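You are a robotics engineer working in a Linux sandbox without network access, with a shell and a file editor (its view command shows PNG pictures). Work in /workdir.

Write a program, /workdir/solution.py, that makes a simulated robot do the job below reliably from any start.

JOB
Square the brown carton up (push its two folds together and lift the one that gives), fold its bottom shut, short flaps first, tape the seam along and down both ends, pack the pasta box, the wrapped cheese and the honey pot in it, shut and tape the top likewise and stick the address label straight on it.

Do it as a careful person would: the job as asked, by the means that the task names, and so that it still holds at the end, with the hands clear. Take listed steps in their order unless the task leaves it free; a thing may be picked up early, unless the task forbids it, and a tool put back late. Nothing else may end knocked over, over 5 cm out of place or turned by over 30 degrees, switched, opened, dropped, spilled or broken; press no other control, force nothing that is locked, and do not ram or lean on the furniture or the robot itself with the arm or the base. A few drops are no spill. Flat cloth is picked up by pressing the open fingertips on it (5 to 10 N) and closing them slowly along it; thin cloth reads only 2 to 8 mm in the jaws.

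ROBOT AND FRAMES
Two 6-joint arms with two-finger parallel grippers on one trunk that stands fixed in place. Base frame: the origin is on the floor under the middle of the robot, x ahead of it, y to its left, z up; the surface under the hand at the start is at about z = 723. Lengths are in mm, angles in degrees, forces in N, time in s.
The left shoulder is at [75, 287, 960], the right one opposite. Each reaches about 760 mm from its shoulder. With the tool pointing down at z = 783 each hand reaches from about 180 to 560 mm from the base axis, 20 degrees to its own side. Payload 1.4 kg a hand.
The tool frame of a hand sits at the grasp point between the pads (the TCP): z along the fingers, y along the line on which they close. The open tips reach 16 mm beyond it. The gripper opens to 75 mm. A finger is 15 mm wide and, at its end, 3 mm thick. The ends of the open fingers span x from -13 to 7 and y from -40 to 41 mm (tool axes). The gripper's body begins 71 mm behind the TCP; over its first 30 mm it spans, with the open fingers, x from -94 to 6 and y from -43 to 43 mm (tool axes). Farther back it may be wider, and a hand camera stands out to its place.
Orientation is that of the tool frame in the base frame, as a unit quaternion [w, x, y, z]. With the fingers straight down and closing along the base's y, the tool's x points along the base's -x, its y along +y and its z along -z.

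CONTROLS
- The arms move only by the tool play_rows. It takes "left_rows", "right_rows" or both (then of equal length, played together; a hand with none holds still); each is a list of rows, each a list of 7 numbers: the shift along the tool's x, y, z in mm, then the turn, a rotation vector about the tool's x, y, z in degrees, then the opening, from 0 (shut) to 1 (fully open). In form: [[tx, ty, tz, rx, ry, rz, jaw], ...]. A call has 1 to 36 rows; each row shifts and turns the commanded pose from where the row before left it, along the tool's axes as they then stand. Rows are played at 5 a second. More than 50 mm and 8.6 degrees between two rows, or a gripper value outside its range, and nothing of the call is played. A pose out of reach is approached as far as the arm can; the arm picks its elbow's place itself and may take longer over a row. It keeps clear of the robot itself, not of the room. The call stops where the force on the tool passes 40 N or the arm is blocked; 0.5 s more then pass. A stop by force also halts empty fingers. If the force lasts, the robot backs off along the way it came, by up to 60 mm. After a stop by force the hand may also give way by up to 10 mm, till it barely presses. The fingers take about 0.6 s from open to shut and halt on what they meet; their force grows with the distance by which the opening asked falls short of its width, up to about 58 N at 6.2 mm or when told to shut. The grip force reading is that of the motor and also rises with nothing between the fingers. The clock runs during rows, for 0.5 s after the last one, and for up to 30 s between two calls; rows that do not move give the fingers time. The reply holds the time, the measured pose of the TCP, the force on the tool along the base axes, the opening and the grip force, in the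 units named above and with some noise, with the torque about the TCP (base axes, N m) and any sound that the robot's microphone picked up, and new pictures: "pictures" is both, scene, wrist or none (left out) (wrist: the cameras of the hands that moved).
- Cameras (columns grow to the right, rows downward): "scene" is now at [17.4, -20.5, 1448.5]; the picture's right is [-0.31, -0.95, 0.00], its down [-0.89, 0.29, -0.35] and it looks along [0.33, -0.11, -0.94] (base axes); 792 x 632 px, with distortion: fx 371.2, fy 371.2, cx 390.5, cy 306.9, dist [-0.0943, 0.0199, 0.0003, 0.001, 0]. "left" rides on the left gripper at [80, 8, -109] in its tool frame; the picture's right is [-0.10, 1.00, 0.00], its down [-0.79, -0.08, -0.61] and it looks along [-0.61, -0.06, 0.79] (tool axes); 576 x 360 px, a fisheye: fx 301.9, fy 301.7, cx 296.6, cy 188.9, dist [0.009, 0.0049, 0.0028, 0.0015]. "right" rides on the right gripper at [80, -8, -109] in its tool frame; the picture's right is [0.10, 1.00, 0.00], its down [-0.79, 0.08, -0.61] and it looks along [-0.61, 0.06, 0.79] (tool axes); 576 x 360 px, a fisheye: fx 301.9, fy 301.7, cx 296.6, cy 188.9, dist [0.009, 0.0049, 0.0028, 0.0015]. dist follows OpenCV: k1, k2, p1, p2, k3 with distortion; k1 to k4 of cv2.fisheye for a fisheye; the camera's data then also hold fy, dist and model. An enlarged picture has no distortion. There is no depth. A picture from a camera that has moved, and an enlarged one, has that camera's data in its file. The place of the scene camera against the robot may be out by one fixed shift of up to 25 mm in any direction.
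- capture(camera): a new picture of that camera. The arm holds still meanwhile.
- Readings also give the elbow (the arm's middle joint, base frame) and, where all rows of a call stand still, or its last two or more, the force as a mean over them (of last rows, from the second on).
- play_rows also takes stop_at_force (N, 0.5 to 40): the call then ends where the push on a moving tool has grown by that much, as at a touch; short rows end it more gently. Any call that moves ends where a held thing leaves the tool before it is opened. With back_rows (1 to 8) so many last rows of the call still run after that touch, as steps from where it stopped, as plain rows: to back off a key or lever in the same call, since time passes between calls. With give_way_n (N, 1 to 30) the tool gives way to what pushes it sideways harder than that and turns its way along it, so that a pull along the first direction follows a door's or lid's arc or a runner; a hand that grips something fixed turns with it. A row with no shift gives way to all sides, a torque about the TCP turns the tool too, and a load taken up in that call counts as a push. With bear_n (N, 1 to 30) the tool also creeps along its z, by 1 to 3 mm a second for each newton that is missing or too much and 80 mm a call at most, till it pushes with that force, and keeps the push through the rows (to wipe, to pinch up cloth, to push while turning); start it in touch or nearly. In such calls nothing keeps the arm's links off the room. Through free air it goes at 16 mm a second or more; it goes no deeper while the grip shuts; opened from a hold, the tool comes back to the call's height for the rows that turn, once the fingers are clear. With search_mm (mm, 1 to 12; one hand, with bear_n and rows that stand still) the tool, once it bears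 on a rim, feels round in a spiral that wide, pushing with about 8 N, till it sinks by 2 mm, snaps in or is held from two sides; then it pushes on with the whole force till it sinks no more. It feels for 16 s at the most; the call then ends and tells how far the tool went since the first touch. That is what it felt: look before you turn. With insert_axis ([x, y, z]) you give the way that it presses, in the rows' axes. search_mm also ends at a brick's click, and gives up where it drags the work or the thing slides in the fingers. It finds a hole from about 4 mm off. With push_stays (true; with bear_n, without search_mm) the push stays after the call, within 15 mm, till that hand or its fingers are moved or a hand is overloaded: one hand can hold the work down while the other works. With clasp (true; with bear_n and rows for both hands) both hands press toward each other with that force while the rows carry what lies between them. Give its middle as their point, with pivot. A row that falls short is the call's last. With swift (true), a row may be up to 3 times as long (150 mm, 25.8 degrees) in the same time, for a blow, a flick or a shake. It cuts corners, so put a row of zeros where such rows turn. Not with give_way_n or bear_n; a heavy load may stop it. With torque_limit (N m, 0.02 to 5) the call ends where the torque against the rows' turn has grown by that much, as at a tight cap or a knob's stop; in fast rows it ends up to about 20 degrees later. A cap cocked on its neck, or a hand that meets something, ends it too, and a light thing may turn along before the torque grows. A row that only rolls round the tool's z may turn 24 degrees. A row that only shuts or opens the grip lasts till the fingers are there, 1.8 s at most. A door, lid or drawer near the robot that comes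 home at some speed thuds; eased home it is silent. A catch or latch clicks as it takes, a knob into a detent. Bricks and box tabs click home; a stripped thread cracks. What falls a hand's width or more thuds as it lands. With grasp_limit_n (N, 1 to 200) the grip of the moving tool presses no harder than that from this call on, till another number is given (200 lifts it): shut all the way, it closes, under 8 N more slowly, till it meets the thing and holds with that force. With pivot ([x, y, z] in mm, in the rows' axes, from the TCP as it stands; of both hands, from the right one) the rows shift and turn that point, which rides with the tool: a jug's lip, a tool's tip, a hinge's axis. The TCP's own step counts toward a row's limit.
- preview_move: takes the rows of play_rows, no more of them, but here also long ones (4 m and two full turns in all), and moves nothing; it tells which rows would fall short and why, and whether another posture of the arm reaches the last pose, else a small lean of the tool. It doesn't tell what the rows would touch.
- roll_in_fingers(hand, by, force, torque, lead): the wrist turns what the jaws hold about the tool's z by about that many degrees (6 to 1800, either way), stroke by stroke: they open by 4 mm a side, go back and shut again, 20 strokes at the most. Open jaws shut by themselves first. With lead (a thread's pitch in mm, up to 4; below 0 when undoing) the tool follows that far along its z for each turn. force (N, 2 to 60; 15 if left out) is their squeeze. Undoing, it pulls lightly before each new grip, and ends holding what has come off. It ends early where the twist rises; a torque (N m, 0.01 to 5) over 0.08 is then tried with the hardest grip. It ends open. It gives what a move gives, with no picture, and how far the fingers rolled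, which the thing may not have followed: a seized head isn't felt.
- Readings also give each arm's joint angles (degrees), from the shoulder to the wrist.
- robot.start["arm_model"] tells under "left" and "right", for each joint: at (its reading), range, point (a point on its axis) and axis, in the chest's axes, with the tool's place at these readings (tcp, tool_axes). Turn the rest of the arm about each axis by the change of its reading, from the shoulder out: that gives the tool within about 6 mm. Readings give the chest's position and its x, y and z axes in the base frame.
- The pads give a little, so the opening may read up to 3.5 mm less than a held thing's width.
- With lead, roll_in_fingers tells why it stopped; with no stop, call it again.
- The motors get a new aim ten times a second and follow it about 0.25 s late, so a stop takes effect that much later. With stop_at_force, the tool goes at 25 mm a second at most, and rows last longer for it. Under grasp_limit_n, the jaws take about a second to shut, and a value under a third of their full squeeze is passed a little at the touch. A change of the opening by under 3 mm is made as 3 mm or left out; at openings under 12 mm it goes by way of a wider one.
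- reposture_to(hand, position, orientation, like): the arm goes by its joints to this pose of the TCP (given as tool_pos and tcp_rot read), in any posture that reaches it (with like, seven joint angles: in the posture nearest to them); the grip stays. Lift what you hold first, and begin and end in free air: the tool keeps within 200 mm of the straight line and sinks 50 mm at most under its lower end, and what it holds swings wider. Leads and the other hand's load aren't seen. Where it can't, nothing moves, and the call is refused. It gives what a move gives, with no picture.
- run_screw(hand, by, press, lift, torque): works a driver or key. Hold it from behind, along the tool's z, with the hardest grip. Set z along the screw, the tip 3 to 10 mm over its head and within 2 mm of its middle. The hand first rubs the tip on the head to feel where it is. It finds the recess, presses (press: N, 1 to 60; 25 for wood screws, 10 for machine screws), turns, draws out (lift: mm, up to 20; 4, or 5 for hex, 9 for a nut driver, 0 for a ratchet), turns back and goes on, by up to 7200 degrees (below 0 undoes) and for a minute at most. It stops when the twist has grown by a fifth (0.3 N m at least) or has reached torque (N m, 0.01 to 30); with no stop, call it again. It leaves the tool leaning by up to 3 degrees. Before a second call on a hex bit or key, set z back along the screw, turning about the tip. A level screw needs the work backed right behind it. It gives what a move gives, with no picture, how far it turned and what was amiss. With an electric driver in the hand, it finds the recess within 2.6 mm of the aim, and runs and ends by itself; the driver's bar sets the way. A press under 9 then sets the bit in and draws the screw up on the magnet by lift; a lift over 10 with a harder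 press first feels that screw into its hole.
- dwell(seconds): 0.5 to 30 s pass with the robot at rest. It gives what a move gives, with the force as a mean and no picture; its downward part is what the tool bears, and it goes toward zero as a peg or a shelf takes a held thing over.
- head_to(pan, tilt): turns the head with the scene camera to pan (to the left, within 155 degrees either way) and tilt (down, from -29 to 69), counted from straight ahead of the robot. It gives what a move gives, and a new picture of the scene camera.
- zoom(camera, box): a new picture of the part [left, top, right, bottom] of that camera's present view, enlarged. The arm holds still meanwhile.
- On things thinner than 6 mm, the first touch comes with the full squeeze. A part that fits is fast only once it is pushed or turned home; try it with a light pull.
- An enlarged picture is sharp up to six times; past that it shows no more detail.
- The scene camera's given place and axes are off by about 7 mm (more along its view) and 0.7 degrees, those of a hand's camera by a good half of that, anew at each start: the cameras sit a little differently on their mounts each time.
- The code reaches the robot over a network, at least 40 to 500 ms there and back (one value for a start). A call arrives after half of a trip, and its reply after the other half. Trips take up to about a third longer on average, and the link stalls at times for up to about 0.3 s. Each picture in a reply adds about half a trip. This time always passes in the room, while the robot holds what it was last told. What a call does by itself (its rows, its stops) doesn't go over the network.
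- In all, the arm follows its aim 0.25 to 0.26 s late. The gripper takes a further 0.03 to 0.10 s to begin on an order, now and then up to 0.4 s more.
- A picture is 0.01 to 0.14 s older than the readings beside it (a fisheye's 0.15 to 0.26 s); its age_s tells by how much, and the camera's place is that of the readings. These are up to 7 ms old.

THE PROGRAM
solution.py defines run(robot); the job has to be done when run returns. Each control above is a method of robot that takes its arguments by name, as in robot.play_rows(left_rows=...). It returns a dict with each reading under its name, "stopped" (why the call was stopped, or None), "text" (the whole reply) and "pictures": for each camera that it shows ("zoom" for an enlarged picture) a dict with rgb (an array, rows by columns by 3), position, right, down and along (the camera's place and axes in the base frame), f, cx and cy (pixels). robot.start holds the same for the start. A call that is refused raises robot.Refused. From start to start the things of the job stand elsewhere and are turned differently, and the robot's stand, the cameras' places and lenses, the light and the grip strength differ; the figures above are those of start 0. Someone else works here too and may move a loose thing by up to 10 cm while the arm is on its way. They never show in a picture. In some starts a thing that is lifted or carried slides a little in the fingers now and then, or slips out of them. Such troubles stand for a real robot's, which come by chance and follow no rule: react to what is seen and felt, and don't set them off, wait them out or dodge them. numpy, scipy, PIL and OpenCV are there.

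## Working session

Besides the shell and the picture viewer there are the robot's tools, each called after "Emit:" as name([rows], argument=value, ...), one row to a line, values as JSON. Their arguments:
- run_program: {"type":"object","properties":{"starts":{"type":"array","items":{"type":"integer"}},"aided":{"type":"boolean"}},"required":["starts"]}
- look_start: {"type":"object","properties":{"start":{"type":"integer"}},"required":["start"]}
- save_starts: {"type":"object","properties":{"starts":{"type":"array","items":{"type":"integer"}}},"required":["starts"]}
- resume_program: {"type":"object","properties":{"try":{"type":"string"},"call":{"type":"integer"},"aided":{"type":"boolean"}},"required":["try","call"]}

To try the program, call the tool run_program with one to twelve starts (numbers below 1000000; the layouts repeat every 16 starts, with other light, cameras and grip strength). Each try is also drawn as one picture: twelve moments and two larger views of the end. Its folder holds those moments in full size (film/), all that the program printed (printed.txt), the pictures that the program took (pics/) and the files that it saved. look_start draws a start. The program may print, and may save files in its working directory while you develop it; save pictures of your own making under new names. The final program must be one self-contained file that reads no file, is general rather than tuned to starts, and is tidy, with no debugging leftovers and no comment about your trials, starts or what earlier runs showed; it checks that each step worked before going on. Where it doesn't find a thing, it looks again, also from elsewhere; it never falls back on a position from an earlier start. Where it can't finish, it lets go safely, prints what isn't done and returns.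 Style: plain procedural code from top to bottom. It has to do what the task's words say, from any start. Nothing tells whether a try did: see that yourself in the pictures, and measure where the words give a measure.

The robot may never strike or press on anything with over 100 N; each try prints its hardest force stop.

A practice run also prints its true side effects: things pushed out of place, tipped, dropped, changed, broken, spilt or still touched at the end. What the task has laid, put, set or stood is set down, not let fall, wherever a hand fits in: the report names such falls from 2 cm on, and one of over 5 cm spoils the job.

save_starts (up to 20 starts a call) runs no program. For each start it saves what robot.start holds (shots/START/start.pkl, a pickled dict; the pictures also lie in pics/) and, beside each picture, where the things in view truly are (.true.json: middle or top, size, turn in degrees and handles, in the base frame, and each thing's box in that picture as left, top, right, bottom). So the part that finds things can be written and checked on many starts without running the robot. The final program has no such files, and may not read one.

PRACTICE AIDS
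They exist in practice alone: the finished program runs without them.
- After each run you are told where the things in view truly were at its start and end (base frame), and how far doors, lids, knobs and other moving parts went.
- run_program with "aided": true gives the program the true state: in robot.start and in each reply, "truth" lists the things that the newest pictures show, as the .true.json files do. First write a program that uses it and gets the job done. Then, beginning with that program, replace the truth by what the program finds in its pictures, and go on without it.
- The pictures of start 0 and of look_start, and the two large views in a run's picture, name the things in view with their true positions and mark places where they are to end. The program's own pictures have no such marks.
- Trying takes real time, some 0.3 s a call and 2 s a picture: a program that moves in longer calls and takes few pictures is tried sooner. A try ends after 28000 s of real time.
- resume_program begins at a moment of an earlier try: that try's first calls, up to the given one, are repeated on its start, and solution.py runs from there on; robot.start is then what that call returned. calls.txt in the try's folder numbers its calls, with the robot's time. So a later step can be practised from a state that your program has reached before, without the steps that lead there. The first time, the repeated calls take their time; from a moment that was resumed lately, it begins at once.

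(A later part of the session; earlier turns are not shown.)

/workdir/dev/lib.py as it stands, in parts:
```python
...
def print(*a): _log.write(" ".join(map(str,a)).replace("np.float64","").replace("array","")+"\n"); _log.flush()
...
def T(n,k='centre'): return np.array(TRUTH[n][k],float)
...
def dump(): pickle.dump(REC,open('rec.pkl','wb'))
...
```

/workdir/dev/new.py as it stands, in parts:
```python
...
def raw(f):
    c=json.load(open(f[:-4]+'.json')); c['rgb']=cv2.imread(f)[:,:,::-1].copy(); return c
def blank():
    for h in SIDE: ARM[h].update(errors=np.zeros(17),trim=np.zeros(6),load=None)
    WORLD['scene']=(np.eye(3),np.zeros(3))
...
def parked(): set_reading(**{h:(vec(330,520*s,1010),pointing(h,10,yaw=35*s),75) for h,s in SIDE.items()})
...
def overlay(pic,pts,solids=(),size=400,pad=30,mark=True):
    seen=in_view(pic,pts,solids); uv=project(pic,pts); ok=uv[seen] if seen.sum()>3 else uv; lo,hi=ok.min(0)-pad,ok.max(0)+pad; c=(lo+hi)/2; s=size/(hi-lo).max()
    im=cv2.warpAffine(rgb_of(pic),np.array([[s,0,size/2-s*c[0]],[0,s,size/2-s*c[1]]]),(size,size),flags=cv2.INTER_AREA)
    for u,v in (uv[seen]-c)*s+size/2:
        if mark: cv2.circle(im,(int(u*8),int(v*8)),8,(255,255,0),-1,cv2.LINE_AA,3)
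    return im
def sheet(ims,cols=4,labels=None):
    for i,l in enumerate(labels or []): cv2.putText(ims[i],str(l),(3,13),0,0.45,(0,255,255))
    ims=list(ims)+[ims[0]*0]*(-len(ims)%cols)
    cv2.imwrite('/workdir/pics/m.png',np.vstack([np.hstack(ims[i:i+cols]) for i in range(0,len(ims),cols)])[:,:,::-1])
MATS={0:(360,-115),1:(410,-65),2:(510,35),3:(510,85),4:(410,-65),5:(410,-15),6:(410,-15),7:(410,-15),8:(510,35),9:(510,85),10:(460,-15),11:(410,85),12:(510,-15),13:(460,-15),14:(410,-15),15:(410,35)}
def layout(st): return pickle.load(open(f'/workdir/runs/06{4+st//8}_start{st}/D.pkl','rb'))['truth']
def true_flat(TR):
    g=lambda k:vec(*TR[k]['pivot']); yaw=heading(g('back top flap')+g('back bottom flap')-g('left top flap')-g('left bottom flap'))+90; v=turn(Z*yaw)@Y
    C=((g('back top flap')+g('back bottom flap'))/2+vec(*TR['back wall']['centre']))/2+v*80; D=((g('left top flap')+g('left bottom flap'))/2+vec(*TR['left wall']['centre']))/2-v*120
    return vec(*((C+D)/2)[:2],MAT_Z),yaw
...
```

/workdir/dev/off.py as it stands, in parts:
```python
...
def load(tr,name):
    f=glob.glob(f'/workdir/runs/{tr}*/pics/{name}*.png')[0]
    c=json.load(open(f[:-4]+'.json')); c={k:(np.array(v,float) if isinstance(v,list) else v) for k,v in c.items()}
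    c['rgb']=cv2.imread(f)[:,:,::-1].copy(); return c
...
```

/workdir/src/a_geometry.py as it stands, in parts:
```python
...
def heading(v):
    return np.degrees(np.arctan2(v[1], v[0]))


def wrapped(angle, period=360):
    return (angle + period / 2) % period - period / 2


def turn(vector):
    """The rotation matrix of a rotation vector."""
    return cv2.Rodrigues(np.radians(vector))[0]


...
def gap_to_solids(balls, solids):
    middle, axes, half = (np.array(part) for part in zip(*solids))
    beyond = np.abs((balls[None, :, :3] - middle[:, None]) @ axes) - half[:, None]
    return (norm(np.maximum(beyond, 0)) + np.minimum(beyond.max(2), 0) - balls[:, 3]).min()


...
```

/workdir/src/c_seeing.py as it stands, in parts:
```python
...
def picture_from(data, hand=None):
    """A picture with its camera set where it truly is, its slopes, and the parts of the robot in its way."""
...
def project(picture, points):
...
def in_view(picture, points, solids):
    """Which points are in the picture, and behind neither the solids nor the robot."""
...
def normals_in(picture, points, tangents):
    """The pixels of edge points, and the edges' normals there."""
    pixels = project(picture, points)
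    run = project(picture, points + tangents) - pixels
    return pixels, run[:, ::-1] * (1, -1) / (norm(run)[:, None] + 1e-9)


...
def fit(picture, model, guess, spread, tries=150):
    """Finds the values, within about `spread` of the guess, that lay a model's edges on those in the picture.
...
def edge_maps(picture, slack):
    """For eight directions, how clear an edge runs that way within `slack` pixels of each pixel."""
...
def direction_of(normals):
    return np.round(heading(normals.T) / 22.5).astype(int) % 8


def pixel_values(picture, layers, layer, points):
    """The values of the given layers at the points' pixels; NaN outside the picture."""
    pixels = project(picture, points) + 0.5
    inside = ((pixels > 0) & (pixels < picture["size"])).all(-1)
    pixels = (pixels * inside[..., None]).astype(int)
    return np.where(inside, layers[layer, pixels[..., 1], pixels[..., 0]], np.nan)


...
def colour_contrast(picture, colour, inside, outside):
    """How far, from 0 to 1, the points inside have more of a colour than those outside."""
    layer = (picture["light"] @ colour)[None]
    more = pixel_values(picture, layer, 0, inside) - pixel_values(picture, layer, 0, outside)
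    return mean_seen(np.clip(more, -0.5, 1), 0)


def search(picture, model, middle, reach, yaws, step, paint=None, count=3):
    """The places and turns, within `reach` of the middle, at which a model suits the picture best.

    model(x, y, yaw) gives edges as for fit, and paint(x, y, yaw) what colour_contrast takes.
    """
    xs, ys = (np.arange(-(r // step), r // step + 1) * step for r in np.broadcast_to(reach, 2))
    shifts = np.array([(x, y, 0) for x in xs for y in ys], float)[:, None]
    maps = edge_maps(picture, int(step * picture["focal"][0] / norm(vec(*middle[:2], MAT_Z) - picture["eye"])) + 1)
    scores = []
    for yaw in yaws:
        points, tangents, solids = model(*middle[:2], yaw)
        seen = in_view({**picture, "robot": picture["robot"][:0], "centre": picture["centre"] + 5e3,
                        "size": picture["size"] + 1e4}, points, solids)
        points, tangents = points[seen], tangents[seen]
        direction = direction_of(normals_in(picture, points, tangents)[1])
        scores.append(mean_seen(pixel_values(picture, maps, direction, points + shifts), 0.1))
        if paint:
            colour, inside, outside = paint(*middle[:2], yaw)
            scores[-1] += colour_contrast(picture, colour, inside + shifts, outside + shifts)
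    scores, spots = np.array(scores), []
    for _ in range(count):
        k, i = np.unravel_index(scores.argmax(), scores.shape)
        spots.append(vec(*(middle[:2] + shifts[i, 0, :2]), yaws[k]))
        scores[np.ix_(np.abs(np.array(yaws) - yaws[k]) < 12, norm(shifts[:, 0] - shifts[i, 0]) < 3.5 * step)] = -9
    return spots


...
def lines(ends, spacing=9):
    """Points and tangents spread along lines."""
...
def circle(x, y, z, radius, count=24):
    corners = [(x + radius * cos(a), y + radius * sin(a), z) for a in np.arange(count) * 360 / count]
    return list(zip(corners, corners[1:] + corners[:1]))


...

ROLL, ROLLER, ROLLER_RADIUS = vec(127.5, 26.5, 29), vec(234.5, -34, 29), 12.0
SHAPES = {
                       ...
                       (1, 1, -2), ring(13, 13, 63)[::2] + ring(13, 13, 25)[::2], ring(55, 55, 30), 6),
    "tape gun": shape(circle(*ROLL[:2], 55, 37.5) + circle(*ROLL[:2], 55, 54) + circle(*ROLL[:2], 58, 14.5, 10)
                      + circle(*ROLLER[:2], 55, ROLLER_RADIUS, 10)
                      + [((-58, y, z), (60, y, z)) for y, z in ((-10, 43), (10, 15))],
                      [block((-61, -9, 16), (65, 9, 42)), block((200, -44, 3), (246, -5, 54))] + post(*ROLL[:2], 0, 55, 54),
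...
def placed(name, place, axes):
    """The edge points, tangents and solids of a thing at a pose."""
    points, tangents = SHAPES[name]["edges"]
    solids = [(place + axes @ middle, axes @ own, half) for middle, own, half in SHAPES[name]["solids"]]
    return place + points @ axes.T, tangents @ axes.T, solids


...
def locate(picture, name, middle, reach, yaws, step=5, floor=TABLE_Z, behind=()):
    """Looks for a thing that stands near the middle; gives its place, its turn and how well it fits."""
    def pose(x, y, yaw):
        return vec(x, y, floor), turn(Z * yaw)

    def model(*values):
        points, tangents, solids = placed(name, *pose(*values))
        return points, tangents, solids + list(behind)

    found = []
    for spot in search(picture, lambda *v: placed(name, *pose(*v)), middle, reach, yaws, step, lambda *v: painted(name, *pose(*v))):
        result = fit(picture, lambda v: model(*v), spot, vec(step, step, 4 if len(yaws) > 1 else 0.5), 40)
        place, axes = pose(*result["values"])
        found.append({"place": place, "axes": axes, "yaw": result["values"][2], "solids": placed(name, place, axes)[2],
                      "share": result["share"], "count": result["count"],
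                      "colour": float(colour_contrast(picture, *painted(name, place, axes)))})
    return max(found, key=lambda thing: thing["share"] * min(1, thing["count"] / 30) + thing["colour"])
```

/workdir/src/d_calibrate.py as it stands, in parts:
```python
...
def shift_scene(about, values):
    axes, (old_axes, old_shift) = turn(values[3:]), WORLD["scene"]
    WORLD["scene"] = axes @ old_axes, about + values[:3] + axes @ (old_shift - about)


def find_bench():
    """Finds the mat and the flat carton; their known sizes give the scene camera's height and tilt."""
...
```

```bash
cd /workdir/dev; cat > n3.py <<'E'
exec(open('/workdir/dev/new.py').read())
try: SC=pickle.load(open('scenes.pkl','rb'))
except Exception:
    SC={}
    for st in range(16):
        blank(); parked(); TR=layout(st); C,yaw=true_flat(TR); d=f'/workdir/runs/06{4+st//8}_start{st}/pics/'
        scene_picture=lambda *a:picture_from(raw(d+'004_zoom.png')); mat,flat=find_bench()
        shift_scene(vec(*mat[:2],MAT_Z),vec(*(MATS[st]-mat[:2]),0,0,0,-mat[2])); SC[st]=WORLD['scene']
        print(st,'flat rel',(turn(-Z*mat[2])@vec(*(flat-mat)[:2],0))[:2]+MATS[st]-C[:2],round(flat[2]-mat[2]-yaw,1))
    pickle.dump(SC,open('scenes.pkl','wb'))
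parked(); ims=[];lab=[]
for name,tn,pic,mid,reach,yaws in (('pasta box',)*2+('005',vec(400,380),(230,230),np.arange(-90,90,6)),('wrapped cheese',)*2+('005',vec(400,380),(230,230),np.arange(-90,90,6)),('label','address label','005',vec(600,300),(200,200),np.arange(-40,41,4)),('honey pot',)*2+('006',vec(400,-450),(220,200),[0]),('tape gun','red tape gun','006',vec(350,-350),(170,170),np.arange(-30,31,2.5))):
    print(name); o=[]
    for st in range(16):
        TR=layout(st); WORLD['scene']=SC[st]; p=picture_from(raw(f'/workdir/runs/06{4+st//8}_start{st}/pics/{pic}_zoom.png')); e=TR[tn]; t=time.time()
        P=vec(*(e['handles'][0] if 'gun' in name else e['centre'])); yaw=e['yaw']+(90 if name=='label' else 0)
        f=locate(p,name,mid,reach,yaws,6); uv=project(p,P)
        o.append('%d%s %s %.1f s%.2f c%.2f'%(st,'' if ((uv>40)&(uv<p['size']-40)).all() else '*',(turn(-Z*yaw)@(f['place']-P))[:2],wrapped(f['yaw']-yaw,180) if len(yaws)>1 else 0,f['share'],f['colour']))
        if st in(1,9,11): a=placed(name,f['place'],f['axes']); ims.append(overlay(p,a[0],a[2],300)); lab.append(st)
    print(' | '.join(o),'%.1fs'%(time.time()-t))
sheet(ims,5,lab)
E
python3 n3.py
```

```text
0 flat rel [-1.1 -0.3] -0.1
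1 flat rel [ 0.4 -0.2] -0.1
2 flat rel [1.  0.2] -0.0
3 flat rel [0.5 0.2] 0.1
4 flat rel [ 0.9 -0.2] -0.2
5 flat rel [ 0.8 -0.2] -0.2
6 flat rel [ 1.4 -0.3] 0.1
7 flat rel [ 0.3 -0.7] -0.3
8 flat rel [ 1.2 -0.1] -0.1
9 flat rel [1.  0.4] 0.1
10 flat rel [ 1.  -0.3] 0.0
11 flat rel [ 1.2 -0. ] -0.1
12 flat rel [-0.6 -0.1] 0.0
13 flat rel [ 0.9 -0.1] -0.1
14 flat rel [ 1.1 -0.1] -0.1
15 flat rel [ 1.2 -0.1] -0.1
pasta box
0 [-0.5 -2. ] -0.3 s0.76 c0.94 | 1 [-0.3  1.9] 0.1 s0.81 c0.95 | 2 [0.1 0.7] 0.3 s0.88 c0.86 | 3 [-0.2 -0. ] -0.1 s0.67 c0.85 | 4 [-0.6  0.5] -0.5 s0.81 c0.95 | 5 [-0.2  1.3] 0.3 s0.74 c0.97 | 6 [ 0.9 -0.4] -0.2 s0.80 c0.92 | 7 [1.1 0.6] -0.1 s0.90 c0.77 | 8 [0.5 0.9] -0.5 s0.70 c0.92 | 9 [0.7 1.1] -0.2 s0.79 c0.74 | 10 [ 0.4 -3.9] -0.1 s0.85 c0.92 | 11 [ 0.8 -1.6] 0.1 s0.81 c0.87 | 12 [1.7 0.6] -1.8 s0.71 c0.91 | 13 [ 1.  -0.8] -0.3 s0.82 c0.77 | 14 [-0.7 -1.2] 0.0 s0.78 c0.77 | 15 [0.6 0.3] 0.3 s0.86 c0.55 1.8s
wrapped cheese
0* [-109.6   52.9] 59.7 s0.69 c0.08 | 1 [-1.6  0.7] 0.2 s0.67 c0.94 | 2 [-0.9  0.5] 0.2 s0.72 c1.00 | 3 [ 1.3 -1.8] -0.3 s0.71 c0.73 | 4 [0.4 1.8] 0.5 s0.68 c0.81 | 5 [-1.8  1.2] -0.5 s0.69 c0.90 | 6* [-1.2  0.1] 0.6 s0.79 c0.63 | 7 [-0.9 -2.3] -0.1 s0.72 c0.60 | 8 [-1.3 -1. ] -0.5 s0.70 c0.93 | 9 [0.8 1.8] 0.4 s0.67 c0.85 | 10 [ 2.1 -2.2] -0.3 s0.68 c0.85 | 11 [1.  1.5] -0.1 s0.71 c0.82 | 12 [ 0.5 -1.5] -2.9 s0.59 c0.92 | 13 [0.8 1. ] 0.2 s0.64 c0.95 | 14 [1.5 1.2] 0.6 s0.63 c0.93 | 15 [-1.9  0.5] -0.3 s0.76 c0.91 1.5s
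label
0 [-1.5  0.7] -0.2 s0.68 c0.83 | 1 [0.7 0.4] -0.7 s0.67 c0.83 | 2 [ 0.7 -0.3] -0.4 s0.68 c0.54 | 3* [-29.8   0.4] -2.2 s0.38 c0.33 | 4 [-0.   0.4] 0.1 s0.71 c0.83 | 5 [0.6 0.3] -0.4 s0.69 c0.83 | 6 [-0.4  0.8] -0.1 s0.69 c0.82 | 7 [0.1 1.7] -0.1 s0.65 c0.82 | 8 [-0.1  0.1] -0.2 s0.67 c0.81 | 9 [-0.7  2.6] 1.0 s0.55 c0.78 | 10 [0.8 1.6] -0.6 s0.64 c0.74 | 11 [-0.3  1.1] 0.1 s0.67 c0.81 | 12 [-0.9  0.9] -0.6 s0.63 c0.83 | 13 [0.2 0.6] -0.3 s0.72 c0.83 | 14 [0.3 0.5] -0.2 s0.70 c0.83 | 15 [0.3 0.7] -0.6 s0.67 c0.83 1.0s
honey pot
0 [ 1.  -2.8] 0.0 s0.71 c0.42 | 1 [36.8  9.9] 0.0 s0.29 c0.67 | 2 [ 0.9 -1.5] 0.0 s0.74 c0.57 | 3 [0.4 2. ] 0.0 s0.75 c0.32 | 4 [ 1.3 -1.3] 0.0 s0.76 c0.69 | 5 [-0.9 -1.1] 0.0 s0.71 c0.62 | 6 [-2.3 -0.4] 0.0 s0.69 c0.66 | 7 [-1.3 -0.1] 0.0 s0.70 c0.54 | 8 [-0.8 -0.5] 0.0 s0.75 c0.70 | 9 [-1.   1.2] 0.0 s0.71 c0.61 | 10 [-0.8 -0. ] 0.0 s0.78 c0.88 | 11 [0.1 0.5] 0.0 s0.78 c0.67 | 12 [ 0.9 -1.9] 0.0 s0.80 c0.69 | 13 [-0.4  0.1] 0.0 s0.74 c0.59 | 14 [ 0.2 -0.5] 0.0 s0.69 c0.55 | 15 [-1.4 -0.5] 0.0 s0.71 c0.67 0.1s
tape gun
0 [ 0.2 -0.8] 0.1 s0.80 c0.70 | 1 [ 1.9 -0.9] -0.1 s0.70 c0.07 | 2 [ 3.2 -1.2] 0.6 s0.84 c0.91 | 3 [ 2.7 -0.3] -0.0 s0.82 c0.66 | 4 [ 2.1 -1.1] 0.4 s0.83 c0.84 | 5 [ 2.7 -1.3] 0.8 s0.86 c0.94 | 6 [ 2.8 -1.6] 0.8 s0.84 c0.95 | 7 [ 2.1 -1.8] 0.4 s0.83 c0.90 | 8 [ 2.5 -0.7] 0.3 s0.85 c0.88 | 9 [ 3.5 -0.5] 0.7 s0.85 c0.94 | 10 [ 2.3 -0.9] 0.6 s0.82 c0.85 | 11 [ 2.4 -1. ] 0.3 s0.85 c0.96 | 12 [ 1.2 -0.8] 0.0 s0.85 c0.95 | 13 [ 2.2 -0.5] 0.3 s0.85 c0.88 | 14 [ 2.5 -0.7] 0.3 s0.84 c0.84 | 15 [ 2.8 -0.5] -0.0 s0.84 c0.89 1.1s
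```

View /workdir/pics/m.png

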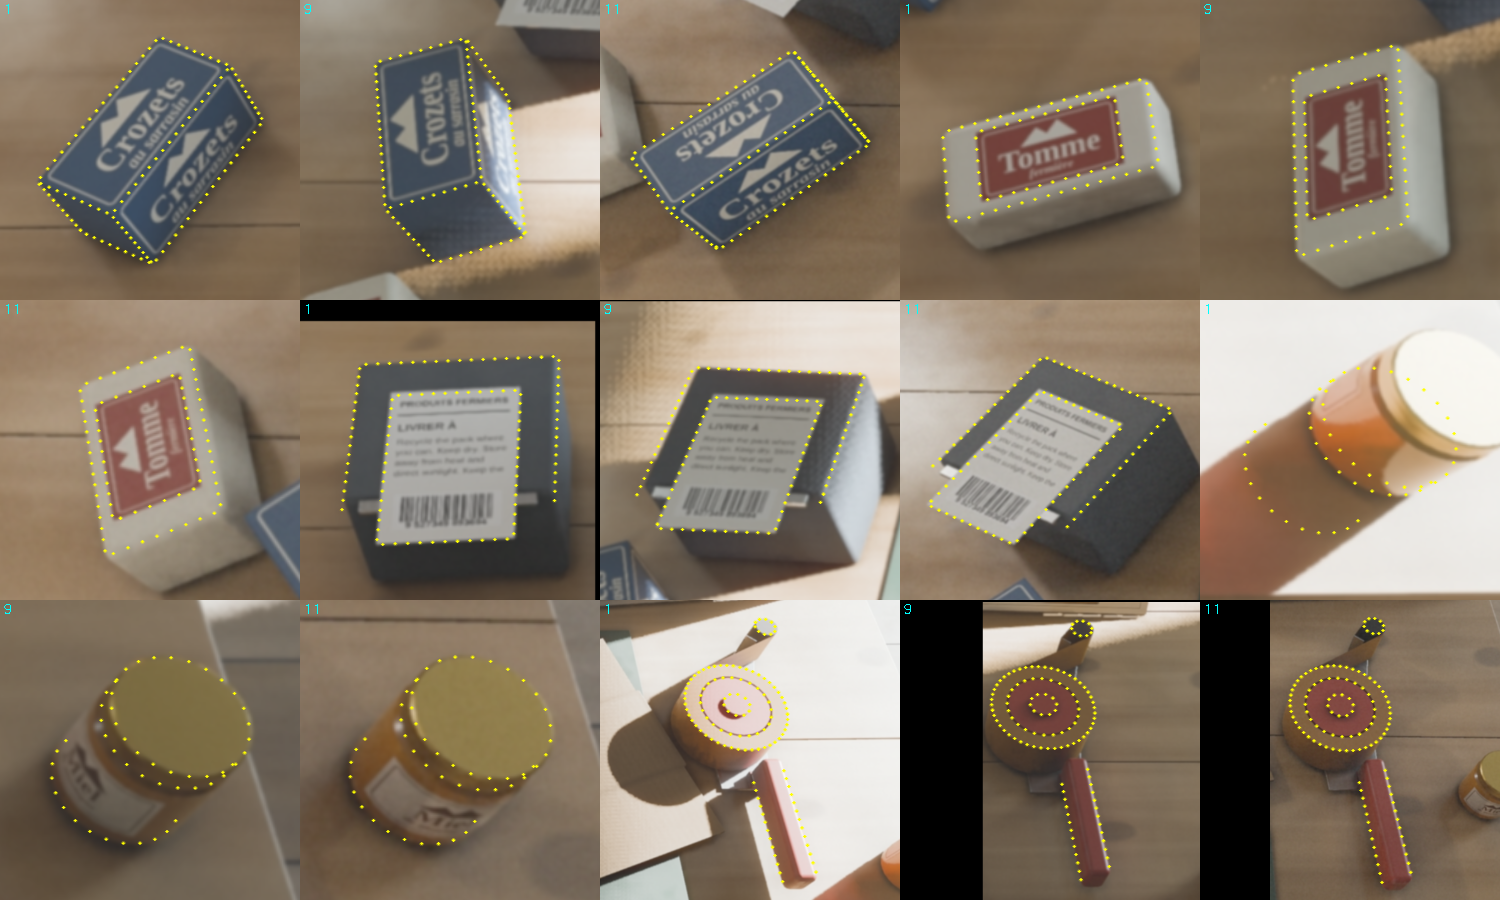

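```bash
cd /workdir/src && python3 - <<'E'
s=open('c_seeing.py').read()
s=s.replace("scores[-1] += colour_contrast(","scores[-1] += 0.4 * colour_contrast(").replace("paint=None, count=3)","paint=None, count=4)")
s=s.replace('''min(1, thing["count"] / 30) + thing["colour"])''','''min(1, thing["count"] / 30) + 0.5 * thing["colour"])''')
s=s.replace("ROLL, ROLLER, ROLLER_RADIUS = vec(127.5, 26.5, 29), vec(234.5, -34, 29), 12.0","ROLL, ROLLER, ROLLER_RADIUS = vec(129, 26, 29), vec(236, -34.5, 29), 12.0").replace(", 55, 37.5)",", 56, 37.5)").replace("circle(*ROLL[:2], 55, 54)","circle(*ROLL[:2], 56, 54)").replace("58, 14.5","59, 14.5").replace("circle(*ROLLER[:2], 55,","circle(*ROLLER[:2], 56,")
open('c_seeing.py','w').write(s)
E
cat > e_carton.py <<'E'
# ---------------------------------------------------------------- the carton

LENGTH, WIDTH, HEIGHT, FLAP, BOARD = 244.0, 164.0, 102.0, 80.5, 3.0
FAR, NEAR, LEFT, RIGHT = range(4)


def carton_at(place, axes, upper=(0, 0, 0, 0), lower=(0, 0, 0, 0), shear=0.0):
    """A carton that rests on the mat. Its own x runs along the seam and its z along the tube.

    Flaps are listed as far, near (the short ones), left and right; 0 is upright and 90 shut.
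    """
    carton = {"middle": vec(*place[:2], 0), "axes": axes, "shear": shear, "upper": vec(*upper), "lower": vec(*lower)}
    lowest = min(middle[2] - np.abs(own[2]) @ half for middle, own, half in boards(carton).values())
    carton["middle"][2] = MAT_Z - lowest
    return carton


def yaw_of(carton):
    """The heading of the seam; of a lying carton, that of the tube."""
    return heading(carton["axes"][:, 0 if carton["axes"][2, 2] > 0.7 else 2])


def wall(carton, side):
    """A wall's middle, its inward normal, its direction and its half length."""
    along, across, _ = carton["axes"].T
    slant = sin(carton["shear"]) * along + cos(carton["shear"]) * across
    s = 1 if side in (FAR, LEFT) else -1
    if side in (FAR, NEAR):
        normal = cos(carton["shear"]) * along - sin(carton["shear"]) * across
        return carton["middle"] + s * LENGTH / 2 * along, -s * normal, slant, WIDTH / 2
    return carton["middle"] + s * WIDTH / 2 * slant, -s * across, along, LENGTH / 2


def hinge(carton, side, end=1):
    """The middle of a flap's crease; end is 1 for the upper flaps and -1 for the lower."""
    return wall(carton, side)[0] + end * carton["axes"][:, 2] * (HEIGHT / 2 - (4 if side in (FAR, NEAR) else 0))


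def boards(carton):
    """The walls and flaps as solids, under (side, 0) and (side, end)."""
    solids, up = {}, carton["axes"][:, 2]
    for side in range(4):
        middle, inward, along, half = wall(carton, side)
        solids[side, 0] = middle, np.column_stack([up, along, inward]), vec(HEIGHT / 2 - (4 if side in (FAR, NEAR) else 0), half, BOARD / 2)
        for end, angle in ((1, carton["upper"][side]), (-1, carton["lower"][side])):
            out, face = end * up * cos(angle) + inward * sin(angle), inward * cos(angle) - end * up * sin(angle)
            solids[side, end] = (hinge(carton, side, end) + out * FLAP / 2, np.column_stack([out, along, face]),
                                 vec(FLAP / 2, half - 5, BOARD / 2))
    return solids


# Edge points in a board's own axes, as parts of its half sizes, with the axis that each edge runs along.
FLAP_RIM = [(x, y, 0) for x in np.linspace(-0.7, 0.85, 7) for y in (-1, 1)]
FLAP_EDGES = {count: np.array(FLAP_RIM + [(1, y, 1) for y in np.linspace(-0.93, 0.93, count)]) for count in (15, 22)}
CREASE_EDGES = {count: np.array([(-1, y, 1) for y in np.linspace(-0.93, 0.93, count)]) for count in (15, 22)}
CORNER_EDGES = np.array([(x, y * 1.008, 0) for x in np.linspace(-0.85, 0.85, 9) for y in (-1, 1)])


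def board_edges(solid, marks):
    middle, axes, half = solid
    return middle + (marks[:, :2] * half[:2]) @ axes[:, :2].T, axes.T[marks[:, 2].astype(int)]


def carton_edges(carton, bent):
    """Edge points, tangents and solids of the carton. Only the creases listed as bent show as edges."""
    solids, edges = boards(carton), []
    for (side, end), solid in solids.items():
        count = 15 if side in (FAR, NEAR) else 22
        if end:
            edges.append(board_edges(solid, FLAP_EDGES[count]))
        if (side, end) in bent:
            edges.append(board_edges(solid, CREASE_EDGES[count]))
        if not end and side in (LEFT, RIGHT):
            edges.append(board_edges(solid, CORNER_EDGES))
    return np.vstack([e[0] for e in edges]), np.vstack([e[1] for e in edges]), list(solids.values())


def bent_creases(carton):
    return [(side, end) for end, key in ((1, "upper"), (-1, "lower")) for side in range(4) if abs(carton[key][side]) > 25]


def varied(carton, x, y, yaw=0, shear=0, upper=0):
    return carton_at(vec(x, y), turn(Z * yaw) @ carton["axes"], carton["upper"] + upper, carton["lower"], carton["shear"] + shear)


def best_flap_angle(picture, maps, carton, side, usual, leeway):
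    """The angle at which an upper flap's edges are seen best."""
    marks, scores = FLAP_EDGES[15 if side in (FAR, NEAR) else 22], {}
    for angle in np.arange(usual - 2.5 * leeway, usual + 2.5 * leeway, 2.0):
        upper = carton["upper"].copy()
        upper[side] = angle
        solids = boards({**carton, "upper": upper})
        points, tangents = board_edges(solids[side, 1], marks)
        seen = in_view(picture, points, solids.values())
        clear = pixel_values(picture, maps, direction_of(normals_in(picture, points, tangents)[1]), points)
        scores[angle] = (clear[seen] - 0.3).sum() - 0.7 * ((angle - usual) / leeway) ** 2
    return max(scores, key=scores.get)


def locate_carton(picture, guess, reach=30, swing=10, shear=0.3, flaps=4):
    """Fits the carton to a picture, from a guess; the other arguments tell how far that may be off."""
    flaps, bent, found = np.broadcast_to(flaps, 4) + 0.1, bent_creases(guess), []
    maps = edge_maps(picture, 2)
    yaws = np.arange(-(swing // 2.5), swing // 2.5 + 1) * 2.5
    for spot in search(picture, lambda *v: carton_edges(varied(guess, *v), bent), guess["middle"], reach, yaws, 5, count=2):
        values = vec(*spot, 0, 0, 0, 0, 0)
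        for spread in (vec(5, 5, 2, shear, *np.minimum(flaps, 8)), vec(2, 2, 1, min(shear, 2), *np.minimum(flaps, 3))):
            result = fit(picture, lambda v: carton_edges(varied(guess, *v[:4], v[4:]), bent), values, spread, 60)
            values = result["values"]
            carton = varied(guess, *values[:4], values[4:])
            for side in np.flatnonzero((flaps > 5) & (spread[0] > 2)):
                carton["upper"][side] = best_flap_angle(picture, maps, carton, side, guess["upper"][side], flaps[side])
                values[4 + side] = carton["upper"][side] - guess["upper"][side]
        found.append({**carton, "share": result["share"], "count": result["count"]})
    return max(found, key=lambda carton: carton["share"])


E
cd ../dev; python3 n3.py | grep -A1 -E "honey|gun" | cut -c1-700; ls ../runs/04[5-9]*/*.png ../runs/05[48]*/*.png ../runs/06[1678]*/*.png ../runs/070*/*.png | sed 's/.*runs.//' | tr '\n' ' '; for r in 045 048 061 067 068; do ls ../runs/${r}_start10/pics | grep zoom.png | tr '\n' ' '; echo; done
```

```text
honey pot
0 [ 1.  -2.8] 0.0 s0.71 c0.42 | 1 [-0.3  1.8] 0.0 s0.68 c0.17 | 2 [ 0.9 -1.5] 0.0 s0.74 c0.57 | 3 [0.4 2. ] 0.0 s0.75 c0.32 | 4 [ 1.3 -1.3] 0.0 s0.76 c0.69 | 5 [-1. -1.] 0.0 s0.70 c0.62 | 6 [-2.3 -0.4] 0.0 s0.69 c0.66 | 7 [-1.3 -0.1] 0.0 s0.70 c0.54 | 8 [-0.8 -0.5] 0.0 s0.75 c0.70 | 9 [-1.   1.2] 0.0 s0.71 c0.61 | 10 [-0.8 -0. ] 0.0 s0.78 c0.88 | 11 [0.1 0.5] 0.0 s0.78 c0.67 | 12 [ 0.9 -1.9] 0.0 s0.80 c0.69 | 13 [-0.4  0.1] 0.0 s0.74 c0.59 | 14 [ 0.2 -0.5] 0.0 s0.69 c0.55 | 15 [-1.4 -0.5] 0.0 s0.71 c0.67 0.2s
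tape gun
0 [-1.6 -0.9] 0.6 s0.77 c0.70 | 1 [ 0.1 -0.8] 0.3 s0.69 c0.10 | 2 [ 1.1 -1.1] 0.9 s0.82 c0.91 | 3 [ 0.6 -0.3] 0.4 s0.81 c0.65 | 4 [ 0.4 -1.1] 0.8 s0.80 c0.84 | 5 [ 0.8 -1.3] 1.2 s0.84 c0.93 | 6 [ 0.9 -1.6] 1.2 s0.82 c0.95 | 7 [ 0.2 -1.7] 0.8 s0.80 c0.89 | 8 [ 0.5 -0.7] 0.6 s0.83 c0.87 | 9 [ 1.4 -0.5] 1.0 s0.83 c0.94 | 10 [ 0.4 -0.7] 0.9 s0.78 c0.85 | 11 [ 0.5 -0.9] 0.7 s0.84 c0.95 | 12 [-0.9 -0.7] 0.4 s0.84 c0.96 | 13 [ 0.2 -0.5] 0.7 s0.82 c0.87 | 14 [ 0.7 -0.7] 0.7 s0.81 c0.83 | 15 [ 0.8 -0.4] 0.3 s0.82 c0.88 1.2s
045_start10/b000.png 045_start10/b014.png 045_start10/b030.png 045_start10/b060.png 045_start10/b090.png 045_start10/b110.png 045_start10/b130.png 045_start10/c.png 045_start10/film.png 046_start10/film.png 046_start10/l000.png 047_start10/film.png 047_start10/l006.png 047_start10/l014.png 047_start10/l030.png 047_start10/l050.png 048_start10/b060.png 048_start10/b110.png 048_start10/b140.png 048_start10/b156.png 048_start10/c.png 048_start10/film.png 048_start10/l014.png 048_start10/l040.png 048_start10/l070.png 048_start10/l090.png 048_start10/m.png 049_start10/film.png 049_start10/h.png 054_start10/film.png 054_start10/w3.png 054_start10/w4.png 054_start10/w5.png 054_start10/w6.png 054_start10/w7.png 058_start10/film.png 058_start10/p70.png 058_start10/p84.png 061_start10/e.png 061_start10/film.png 061_start10/t0.png 061_start10/t1.png 066_start10/f16.png 066_start10/f17.png 066_start10/film.png 067_start10/film.png 067_start10/t0.png 067_start10/t1.png 067_start10/t2.png 067_start10/t3.png 067_start10/t4.png 068_start10/film.png 068_start10/hon0.png 068_start10/packed.png 068_start10/pas0.png 068_start10/wra0.png 070_start10/b.png 070_start10/film.png 070_start10/n.png 070_start10/sp.png 202_zoom.png 205_zoom.png 208_zoom.png 211_zoom.png 214_zoom.png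 217_zoom.png 220_zoom.png 228_zoom.png 
205_zoom.png 208_zoom.png 211_zoom.png 214_zoom.png 220_zoom.png 236_zoom.png 239_zoom.png 242_zoom.png 245_zoom.png 252_zoom.png 
407_zoom.png 424_zoom.png 434_zoom.png 
410_zoom.png 416_zoom.png 426_zoom.png 434_zoom.png 442_zoom.png 
462_zoom.png 486_zoom.png 510_zoom.png 519_zoom.png 
```

```bash
cd /workdir/dev; cat > n4.py <<'E'
exec(open('/workdir/dev/new.py').read()); SC=pickle.load(open('scenes.pkl','rb')); parked(); R=[]
for st in range(1,16):
    TR=layout(st); WORLD['scene']=SC[st]; p=picture_from(raw(f'/workdir/runs/06{4+st//8}_start{st}/pics/006_zoom.png')); e=TR['red tape gun']; P=vec(*e['handles'][0][:2],720); G=turn(Z*e['yaw'])
    def model(v):
        E=circle(v[0],v[1],v[2],37.5)+circle(v[0],v[1],v[2],v[3])+circle(v[4],v[5],v[2],12,10)+[((-58,y,z),(60,y,z)) for y,z in((v[6],43),(v[7],15))]
        A=[lines(x,1e9) for x in (E[:58],)]; B=[np.linspace(a,b,13) for a,b in E[58:]]
        pts=np.vstack([A[0][0]]+B); tn=np.vstack([A[0][1]]+[np.tile(X,(13,1))]*2); return P+pts@G.T,tn@G.T,[]
    r=fit(p,model,vec(128,26,56,54,235,-34,-10,10),vec(2,2,2,1,2,2,2,2)); R.append(r['values'])
print(np.median(R,0),np.std(R,0))
WORLD['scene']=SC[10]; ims=[]; lab=[]
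up=lambda x,y,yaw,u,l=(0,0,0,0):carton_at(vec(x,y),turn(Z*yaw),u,l); shut=(100,100,90,90)
for f,g,kw in (('045_start10/pics/228',up(421,-12,92,(80,80,0,0)),dict(flaps=(15,15,4,4),shear=3)),('048_start10/pics/220',up(430,-12,92,(100,100,0,0)),dict(flaps=(15,15,4,4),shear=3)),('048_start10/pics/252',up(417,-2,3,(100,100,45,45)),dict(flaps=(4,4,12,12),shear=2)),('061_start10/pics/407',up(600,0,10,shut),{}),
   ('067_start10/pics/442',up(420,0,0,(0,0,0,0),shut),dict(flaps=6)),('068_start10/pics/519',up(420,0,0,(0,0,0,0),shut),dict(flaps=6)),('067_start10/pics/426',carton_at(vec(520,0),turn(Y*90),shut,(0,0,0,0)),dict(swing=15)),('054_start10/pics/*',up(417,-2,3,shut),{})):
    f=sorted(glob.glob(f'/workdir/runs/{f}_zoom.png'))[-1]; p=picture_from(raw(f)); t=time.time(); k=locate_carton(p,g,reach=60,**kw)
    print(f[14:17],k['middle'],'yaw %.1f shear %.1f'%(yaw_of(k),k['shear']),k['upper'],'%.2f'%k['share'],k['count'],'%.1fs'%(time.time()-t)); e=carton_edges(k,bent_creases(g)); ims.append(overlay(p,e[0],e[2],400))
sheet(ims,4)
E
python3 n4.py
```

```text
[128.9  27.   56.4  54.3 235.2 -34.  -10.2   9.2] [0.4 0.4 0.4 0.1 0.5 0.8 1.2 0.4]
045 [422.4 -13.1 854.5] yaw 92.4 shear -0.6 [79.2 83.4  3.4 -3.7] 0.58 195 0.7s
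048 [426.8 -17.5 854.5] yaw 93.0 shear 2.6 [104.2 103.8  -0.4  -1.6] 0.61 191 0.6s
048 [417.2  -4.4 854.5] yaw 3.3 shear 0.8 [99.  95.7 55.  51.6] 0.59 194 0.6s
061 [621.1  23.9 854.5] yaw 12.9 shear -0.0 [100.  100.   85.3  91. ] 0.49 161 0.5s
067 [423.  -13.  775.5] yaw 4.2 shear 0.6 [-5.2  3.1 -1.5  2.9] 0.67 194 0.6s
068 [426.9 -21.7 775.5] yaw 4.7 shear 0.1 [-0.1  3.1  1.1 -1.1] 0.45 175 0.6s
067 [513.7  -6.8 846.5] yaw 9.2 shear 0.0 [100. 100.  90.  90.] 0.41 164 0.5s
054 [420.5  -7.4 854.5] yaw 3.2 shear -0.1 [ 99.9 100.   89.9  84.5] 0.31 129 0.5s
```

View /workdir/pics/m.png

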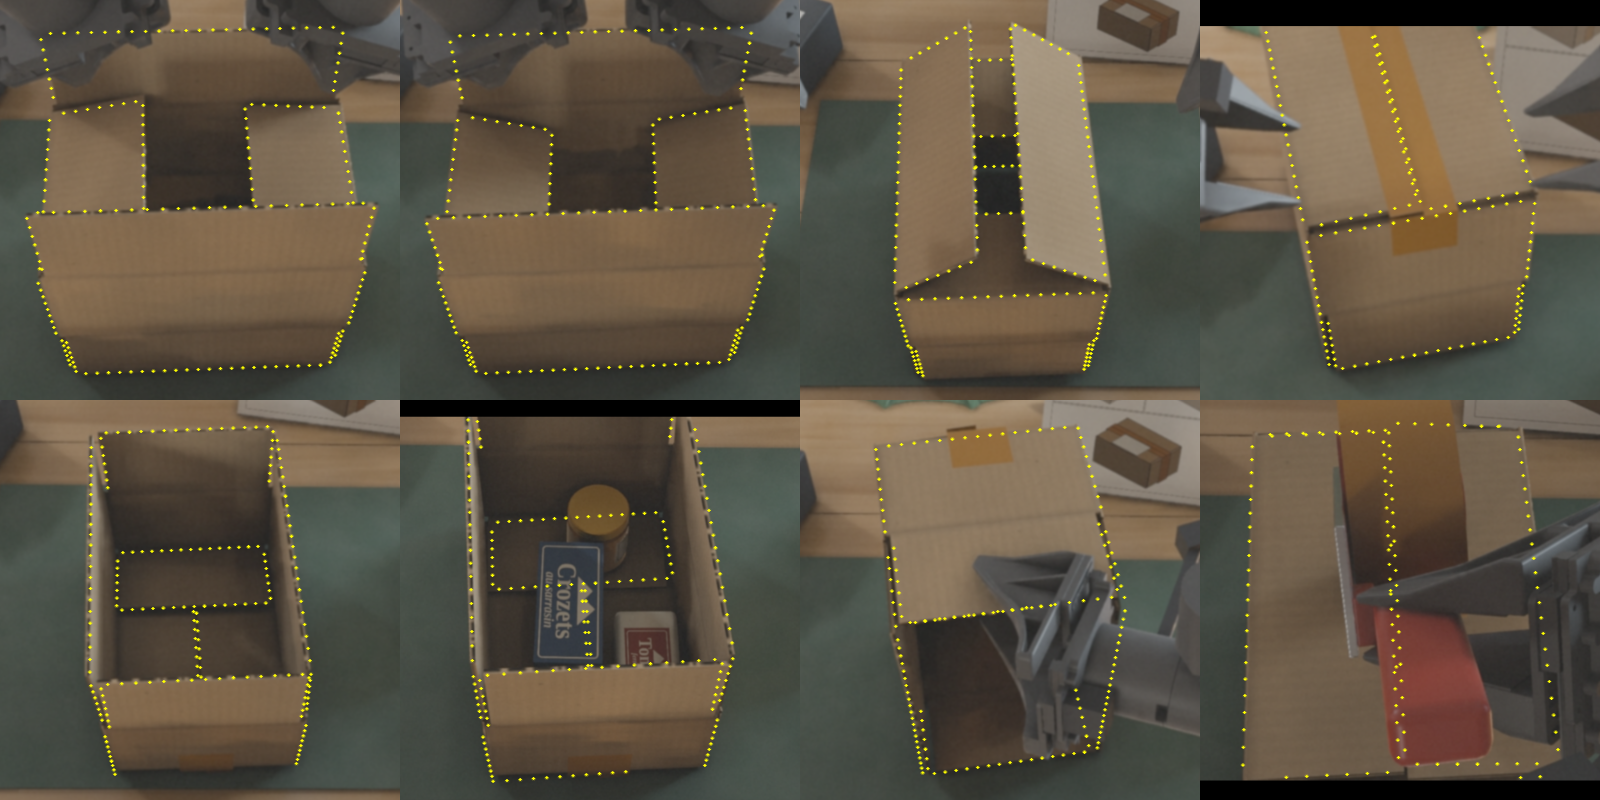

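```bash
cd /workdir/src && python3 - <<'E'
s=open('c_seeing.py').read()
s=s.replace("vec(129, 26, 29), vec(236, -34.5, 29)","vec(129, 27, 29), vec(235, -34, 29)").replace("((-10, 43), (10, 15))","((-10, 43), (9.3, 15))")
open('c_seeing.py','w').write(s)
s=open('e_carton.py').read()
s=s.replace("80.5, 3.0","80.5, 4.0").replace("        if end:\n            edges","        if end == 1 or end == -1 and carton[\"lower\"][side] < 45:\n            edges")
open('e_carton.py','w').write(s)
E
cd ../dev; cat >> new.py <<'E'
NAMES={'pasta box':'pasta box','wrapped cheese':'wrapped cheese','honey pot':'honey pot','tape gun':'red tape gun','label':'address label'}
def true_things(TR):
    o={}
    for n,t in NAMES.items():
        e=TR[t]; P=vec(*(e['handles'][0] if 'gun' in n else e['centre'])[:2],720); yaw=e['yaw']+(90 if n=='label' else 0); A=turn(Z*yaw)
        o[n]=dict(place=P,axes=A,yaw=yaw,solids=placed(n,P,A)[2],share=0.8,colour=0.8,count=99)
    return o
E
cat > n5.py <<'E'
exec(open('/workdir/dev/new.py').read())
for st in range(16):
    TR=layout(st); C,yaw=true_flat(TR); v=turn(Z*yaw)@Y; th=true_things(TR); m=vec(*MATS[st],0); L,R=C+v*210,C-v*210
    g=lambda P:min((round(gap_to_solids(np.array([[*(P+Z*z),0] for z in(5,30,60)]),t['solids'])),n[:5]) for n,t in th.items())
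    print(st,'C',C[:2].round(),round(yaw),'L',L[:2].round(),'in mat %d'%(225-(L-m)[1]),g(L),'R',R[:2].round(),'in mat %d'%(225+(R-m)[1]),g(R),'| label',th['label']['place'][:2],round(th['label']['yaw']),'gun',th['tape gun']['place'][:2])
E
python3 n5.py
```

```text
0 C [ 355. -115.] 0 L [355.  95.] in mat 15 (61, 'pasta') R [ 355. -325.] in mat 15 (41, 'tape ') | label [480. 200.] 0 gun [ 265. -437.]
1 C [ 374. -109.] 19 L [304.  90.] in mat 70 (144, 'wrapp') R [ 443. -307.] in mat -16 (6, 'tape ') | label [634. 184.] 3 gun [ 312. -392.]
2 C [509.  20.] -26 L [600. 209.] in mat 50 (109, 'label') R [ 418. -169.] in mat 20 (125, 'tape ') | label [729. 291.] 11 gun [ 425. -309.]
3 C [492.  58.] -10 L [530. 265.] in mat 44 (96, 'pasta') R [ 455. -148.] in mat -8 (89, 'tape ') | label [760. 306.] 6 gun [ 430. -262.]
4 C [ 369. -115.] -9 L [401.  93.] in mat 67 (115, 'pasta') R [ 337. -322.] in mat -32 (57, 'tape ') | label [562. 274.] 20 gun [ 309. -426.]
5 C [377. -49.] 22 L [300. 146.] in mat 64 (121, 'wrapp') R [ 454. -245.] in mat -4 (40, 'tape ') | label [569. 312.] 9 gun [ 317. -354.]
6 C [376. -47.] 7 L [352. 162.] in mat 48 (117, 'wrapp') R [ 401. -255.] in mat -15 (28, 'tape ') | label [539. 347.] -23 gun [ 325. -342.]
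7 C [326. -63.] 6 L [303. 145.] in mat 64 (101, 'pasta') R [ 349. -272.] in mat -32 (49, 'tape ') | label [564. 333.] -22 gun [ 315. -337.]
8 C [505.  35.] 0 L [505. 245.] in mat 15 (75, 'wrapp') R [ 505. -175.] in mat 15 (41, 'tape ') | label [630. 350.] 0 gun [ 415. -287.]
9 C [479.  84.] 9 L [445. 291.] in mat 18 (134, 'pasta') R [ 512. -123.] in mat 16 (56, 'tape ') | label [647. 389.] -4 gun [ 435. -248.]
10 C [450.  33.] -1 L [455. 243.] in mat -32 (125, 'pasta') R [ 444. -177.] in mat 62 (91, 'tape ') | label [665. 279.] -22 gun [ 351. -354.]
11 C [443.  78.] 15 L [389. 281.] in mat 29 (89, 'pasta') R [ 498. -125.] in mat 15 (58, 'tape ') | label [521. 421.] -25 gun [ 308. -251.]
12 C [454. -12.] 3 L [443. 197.] in mat 12 (106, 'wrapp') R [ 465. -222.] in mat 17 (55, 'tape ') | label [664. 313.] -5 gun [ 395. -339.]
13 C [455. -15.] 0 L [455. 195.] in mat 15 (37, 'pasta') R [ 455. -225.] in mat 15 (41, 'tape ') | label [580. 300.] 0 gun [ 365. -337.]
14 C [405. -15.] 0 L [405. 195.] in mat 15 (102, 'label') R [ 405. -225.] in mat 15 (41, 'tape ') | label [530. 300.] 0 gun [ 315. -337.]
15 C [423.  30.] -8 L [451. 238.] in mat 21 (67, 'label') R [ 395. -178.] in mat 11 (76, 'tape ') | label [511. 359.] 8 gun [ 335. -311.]
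```

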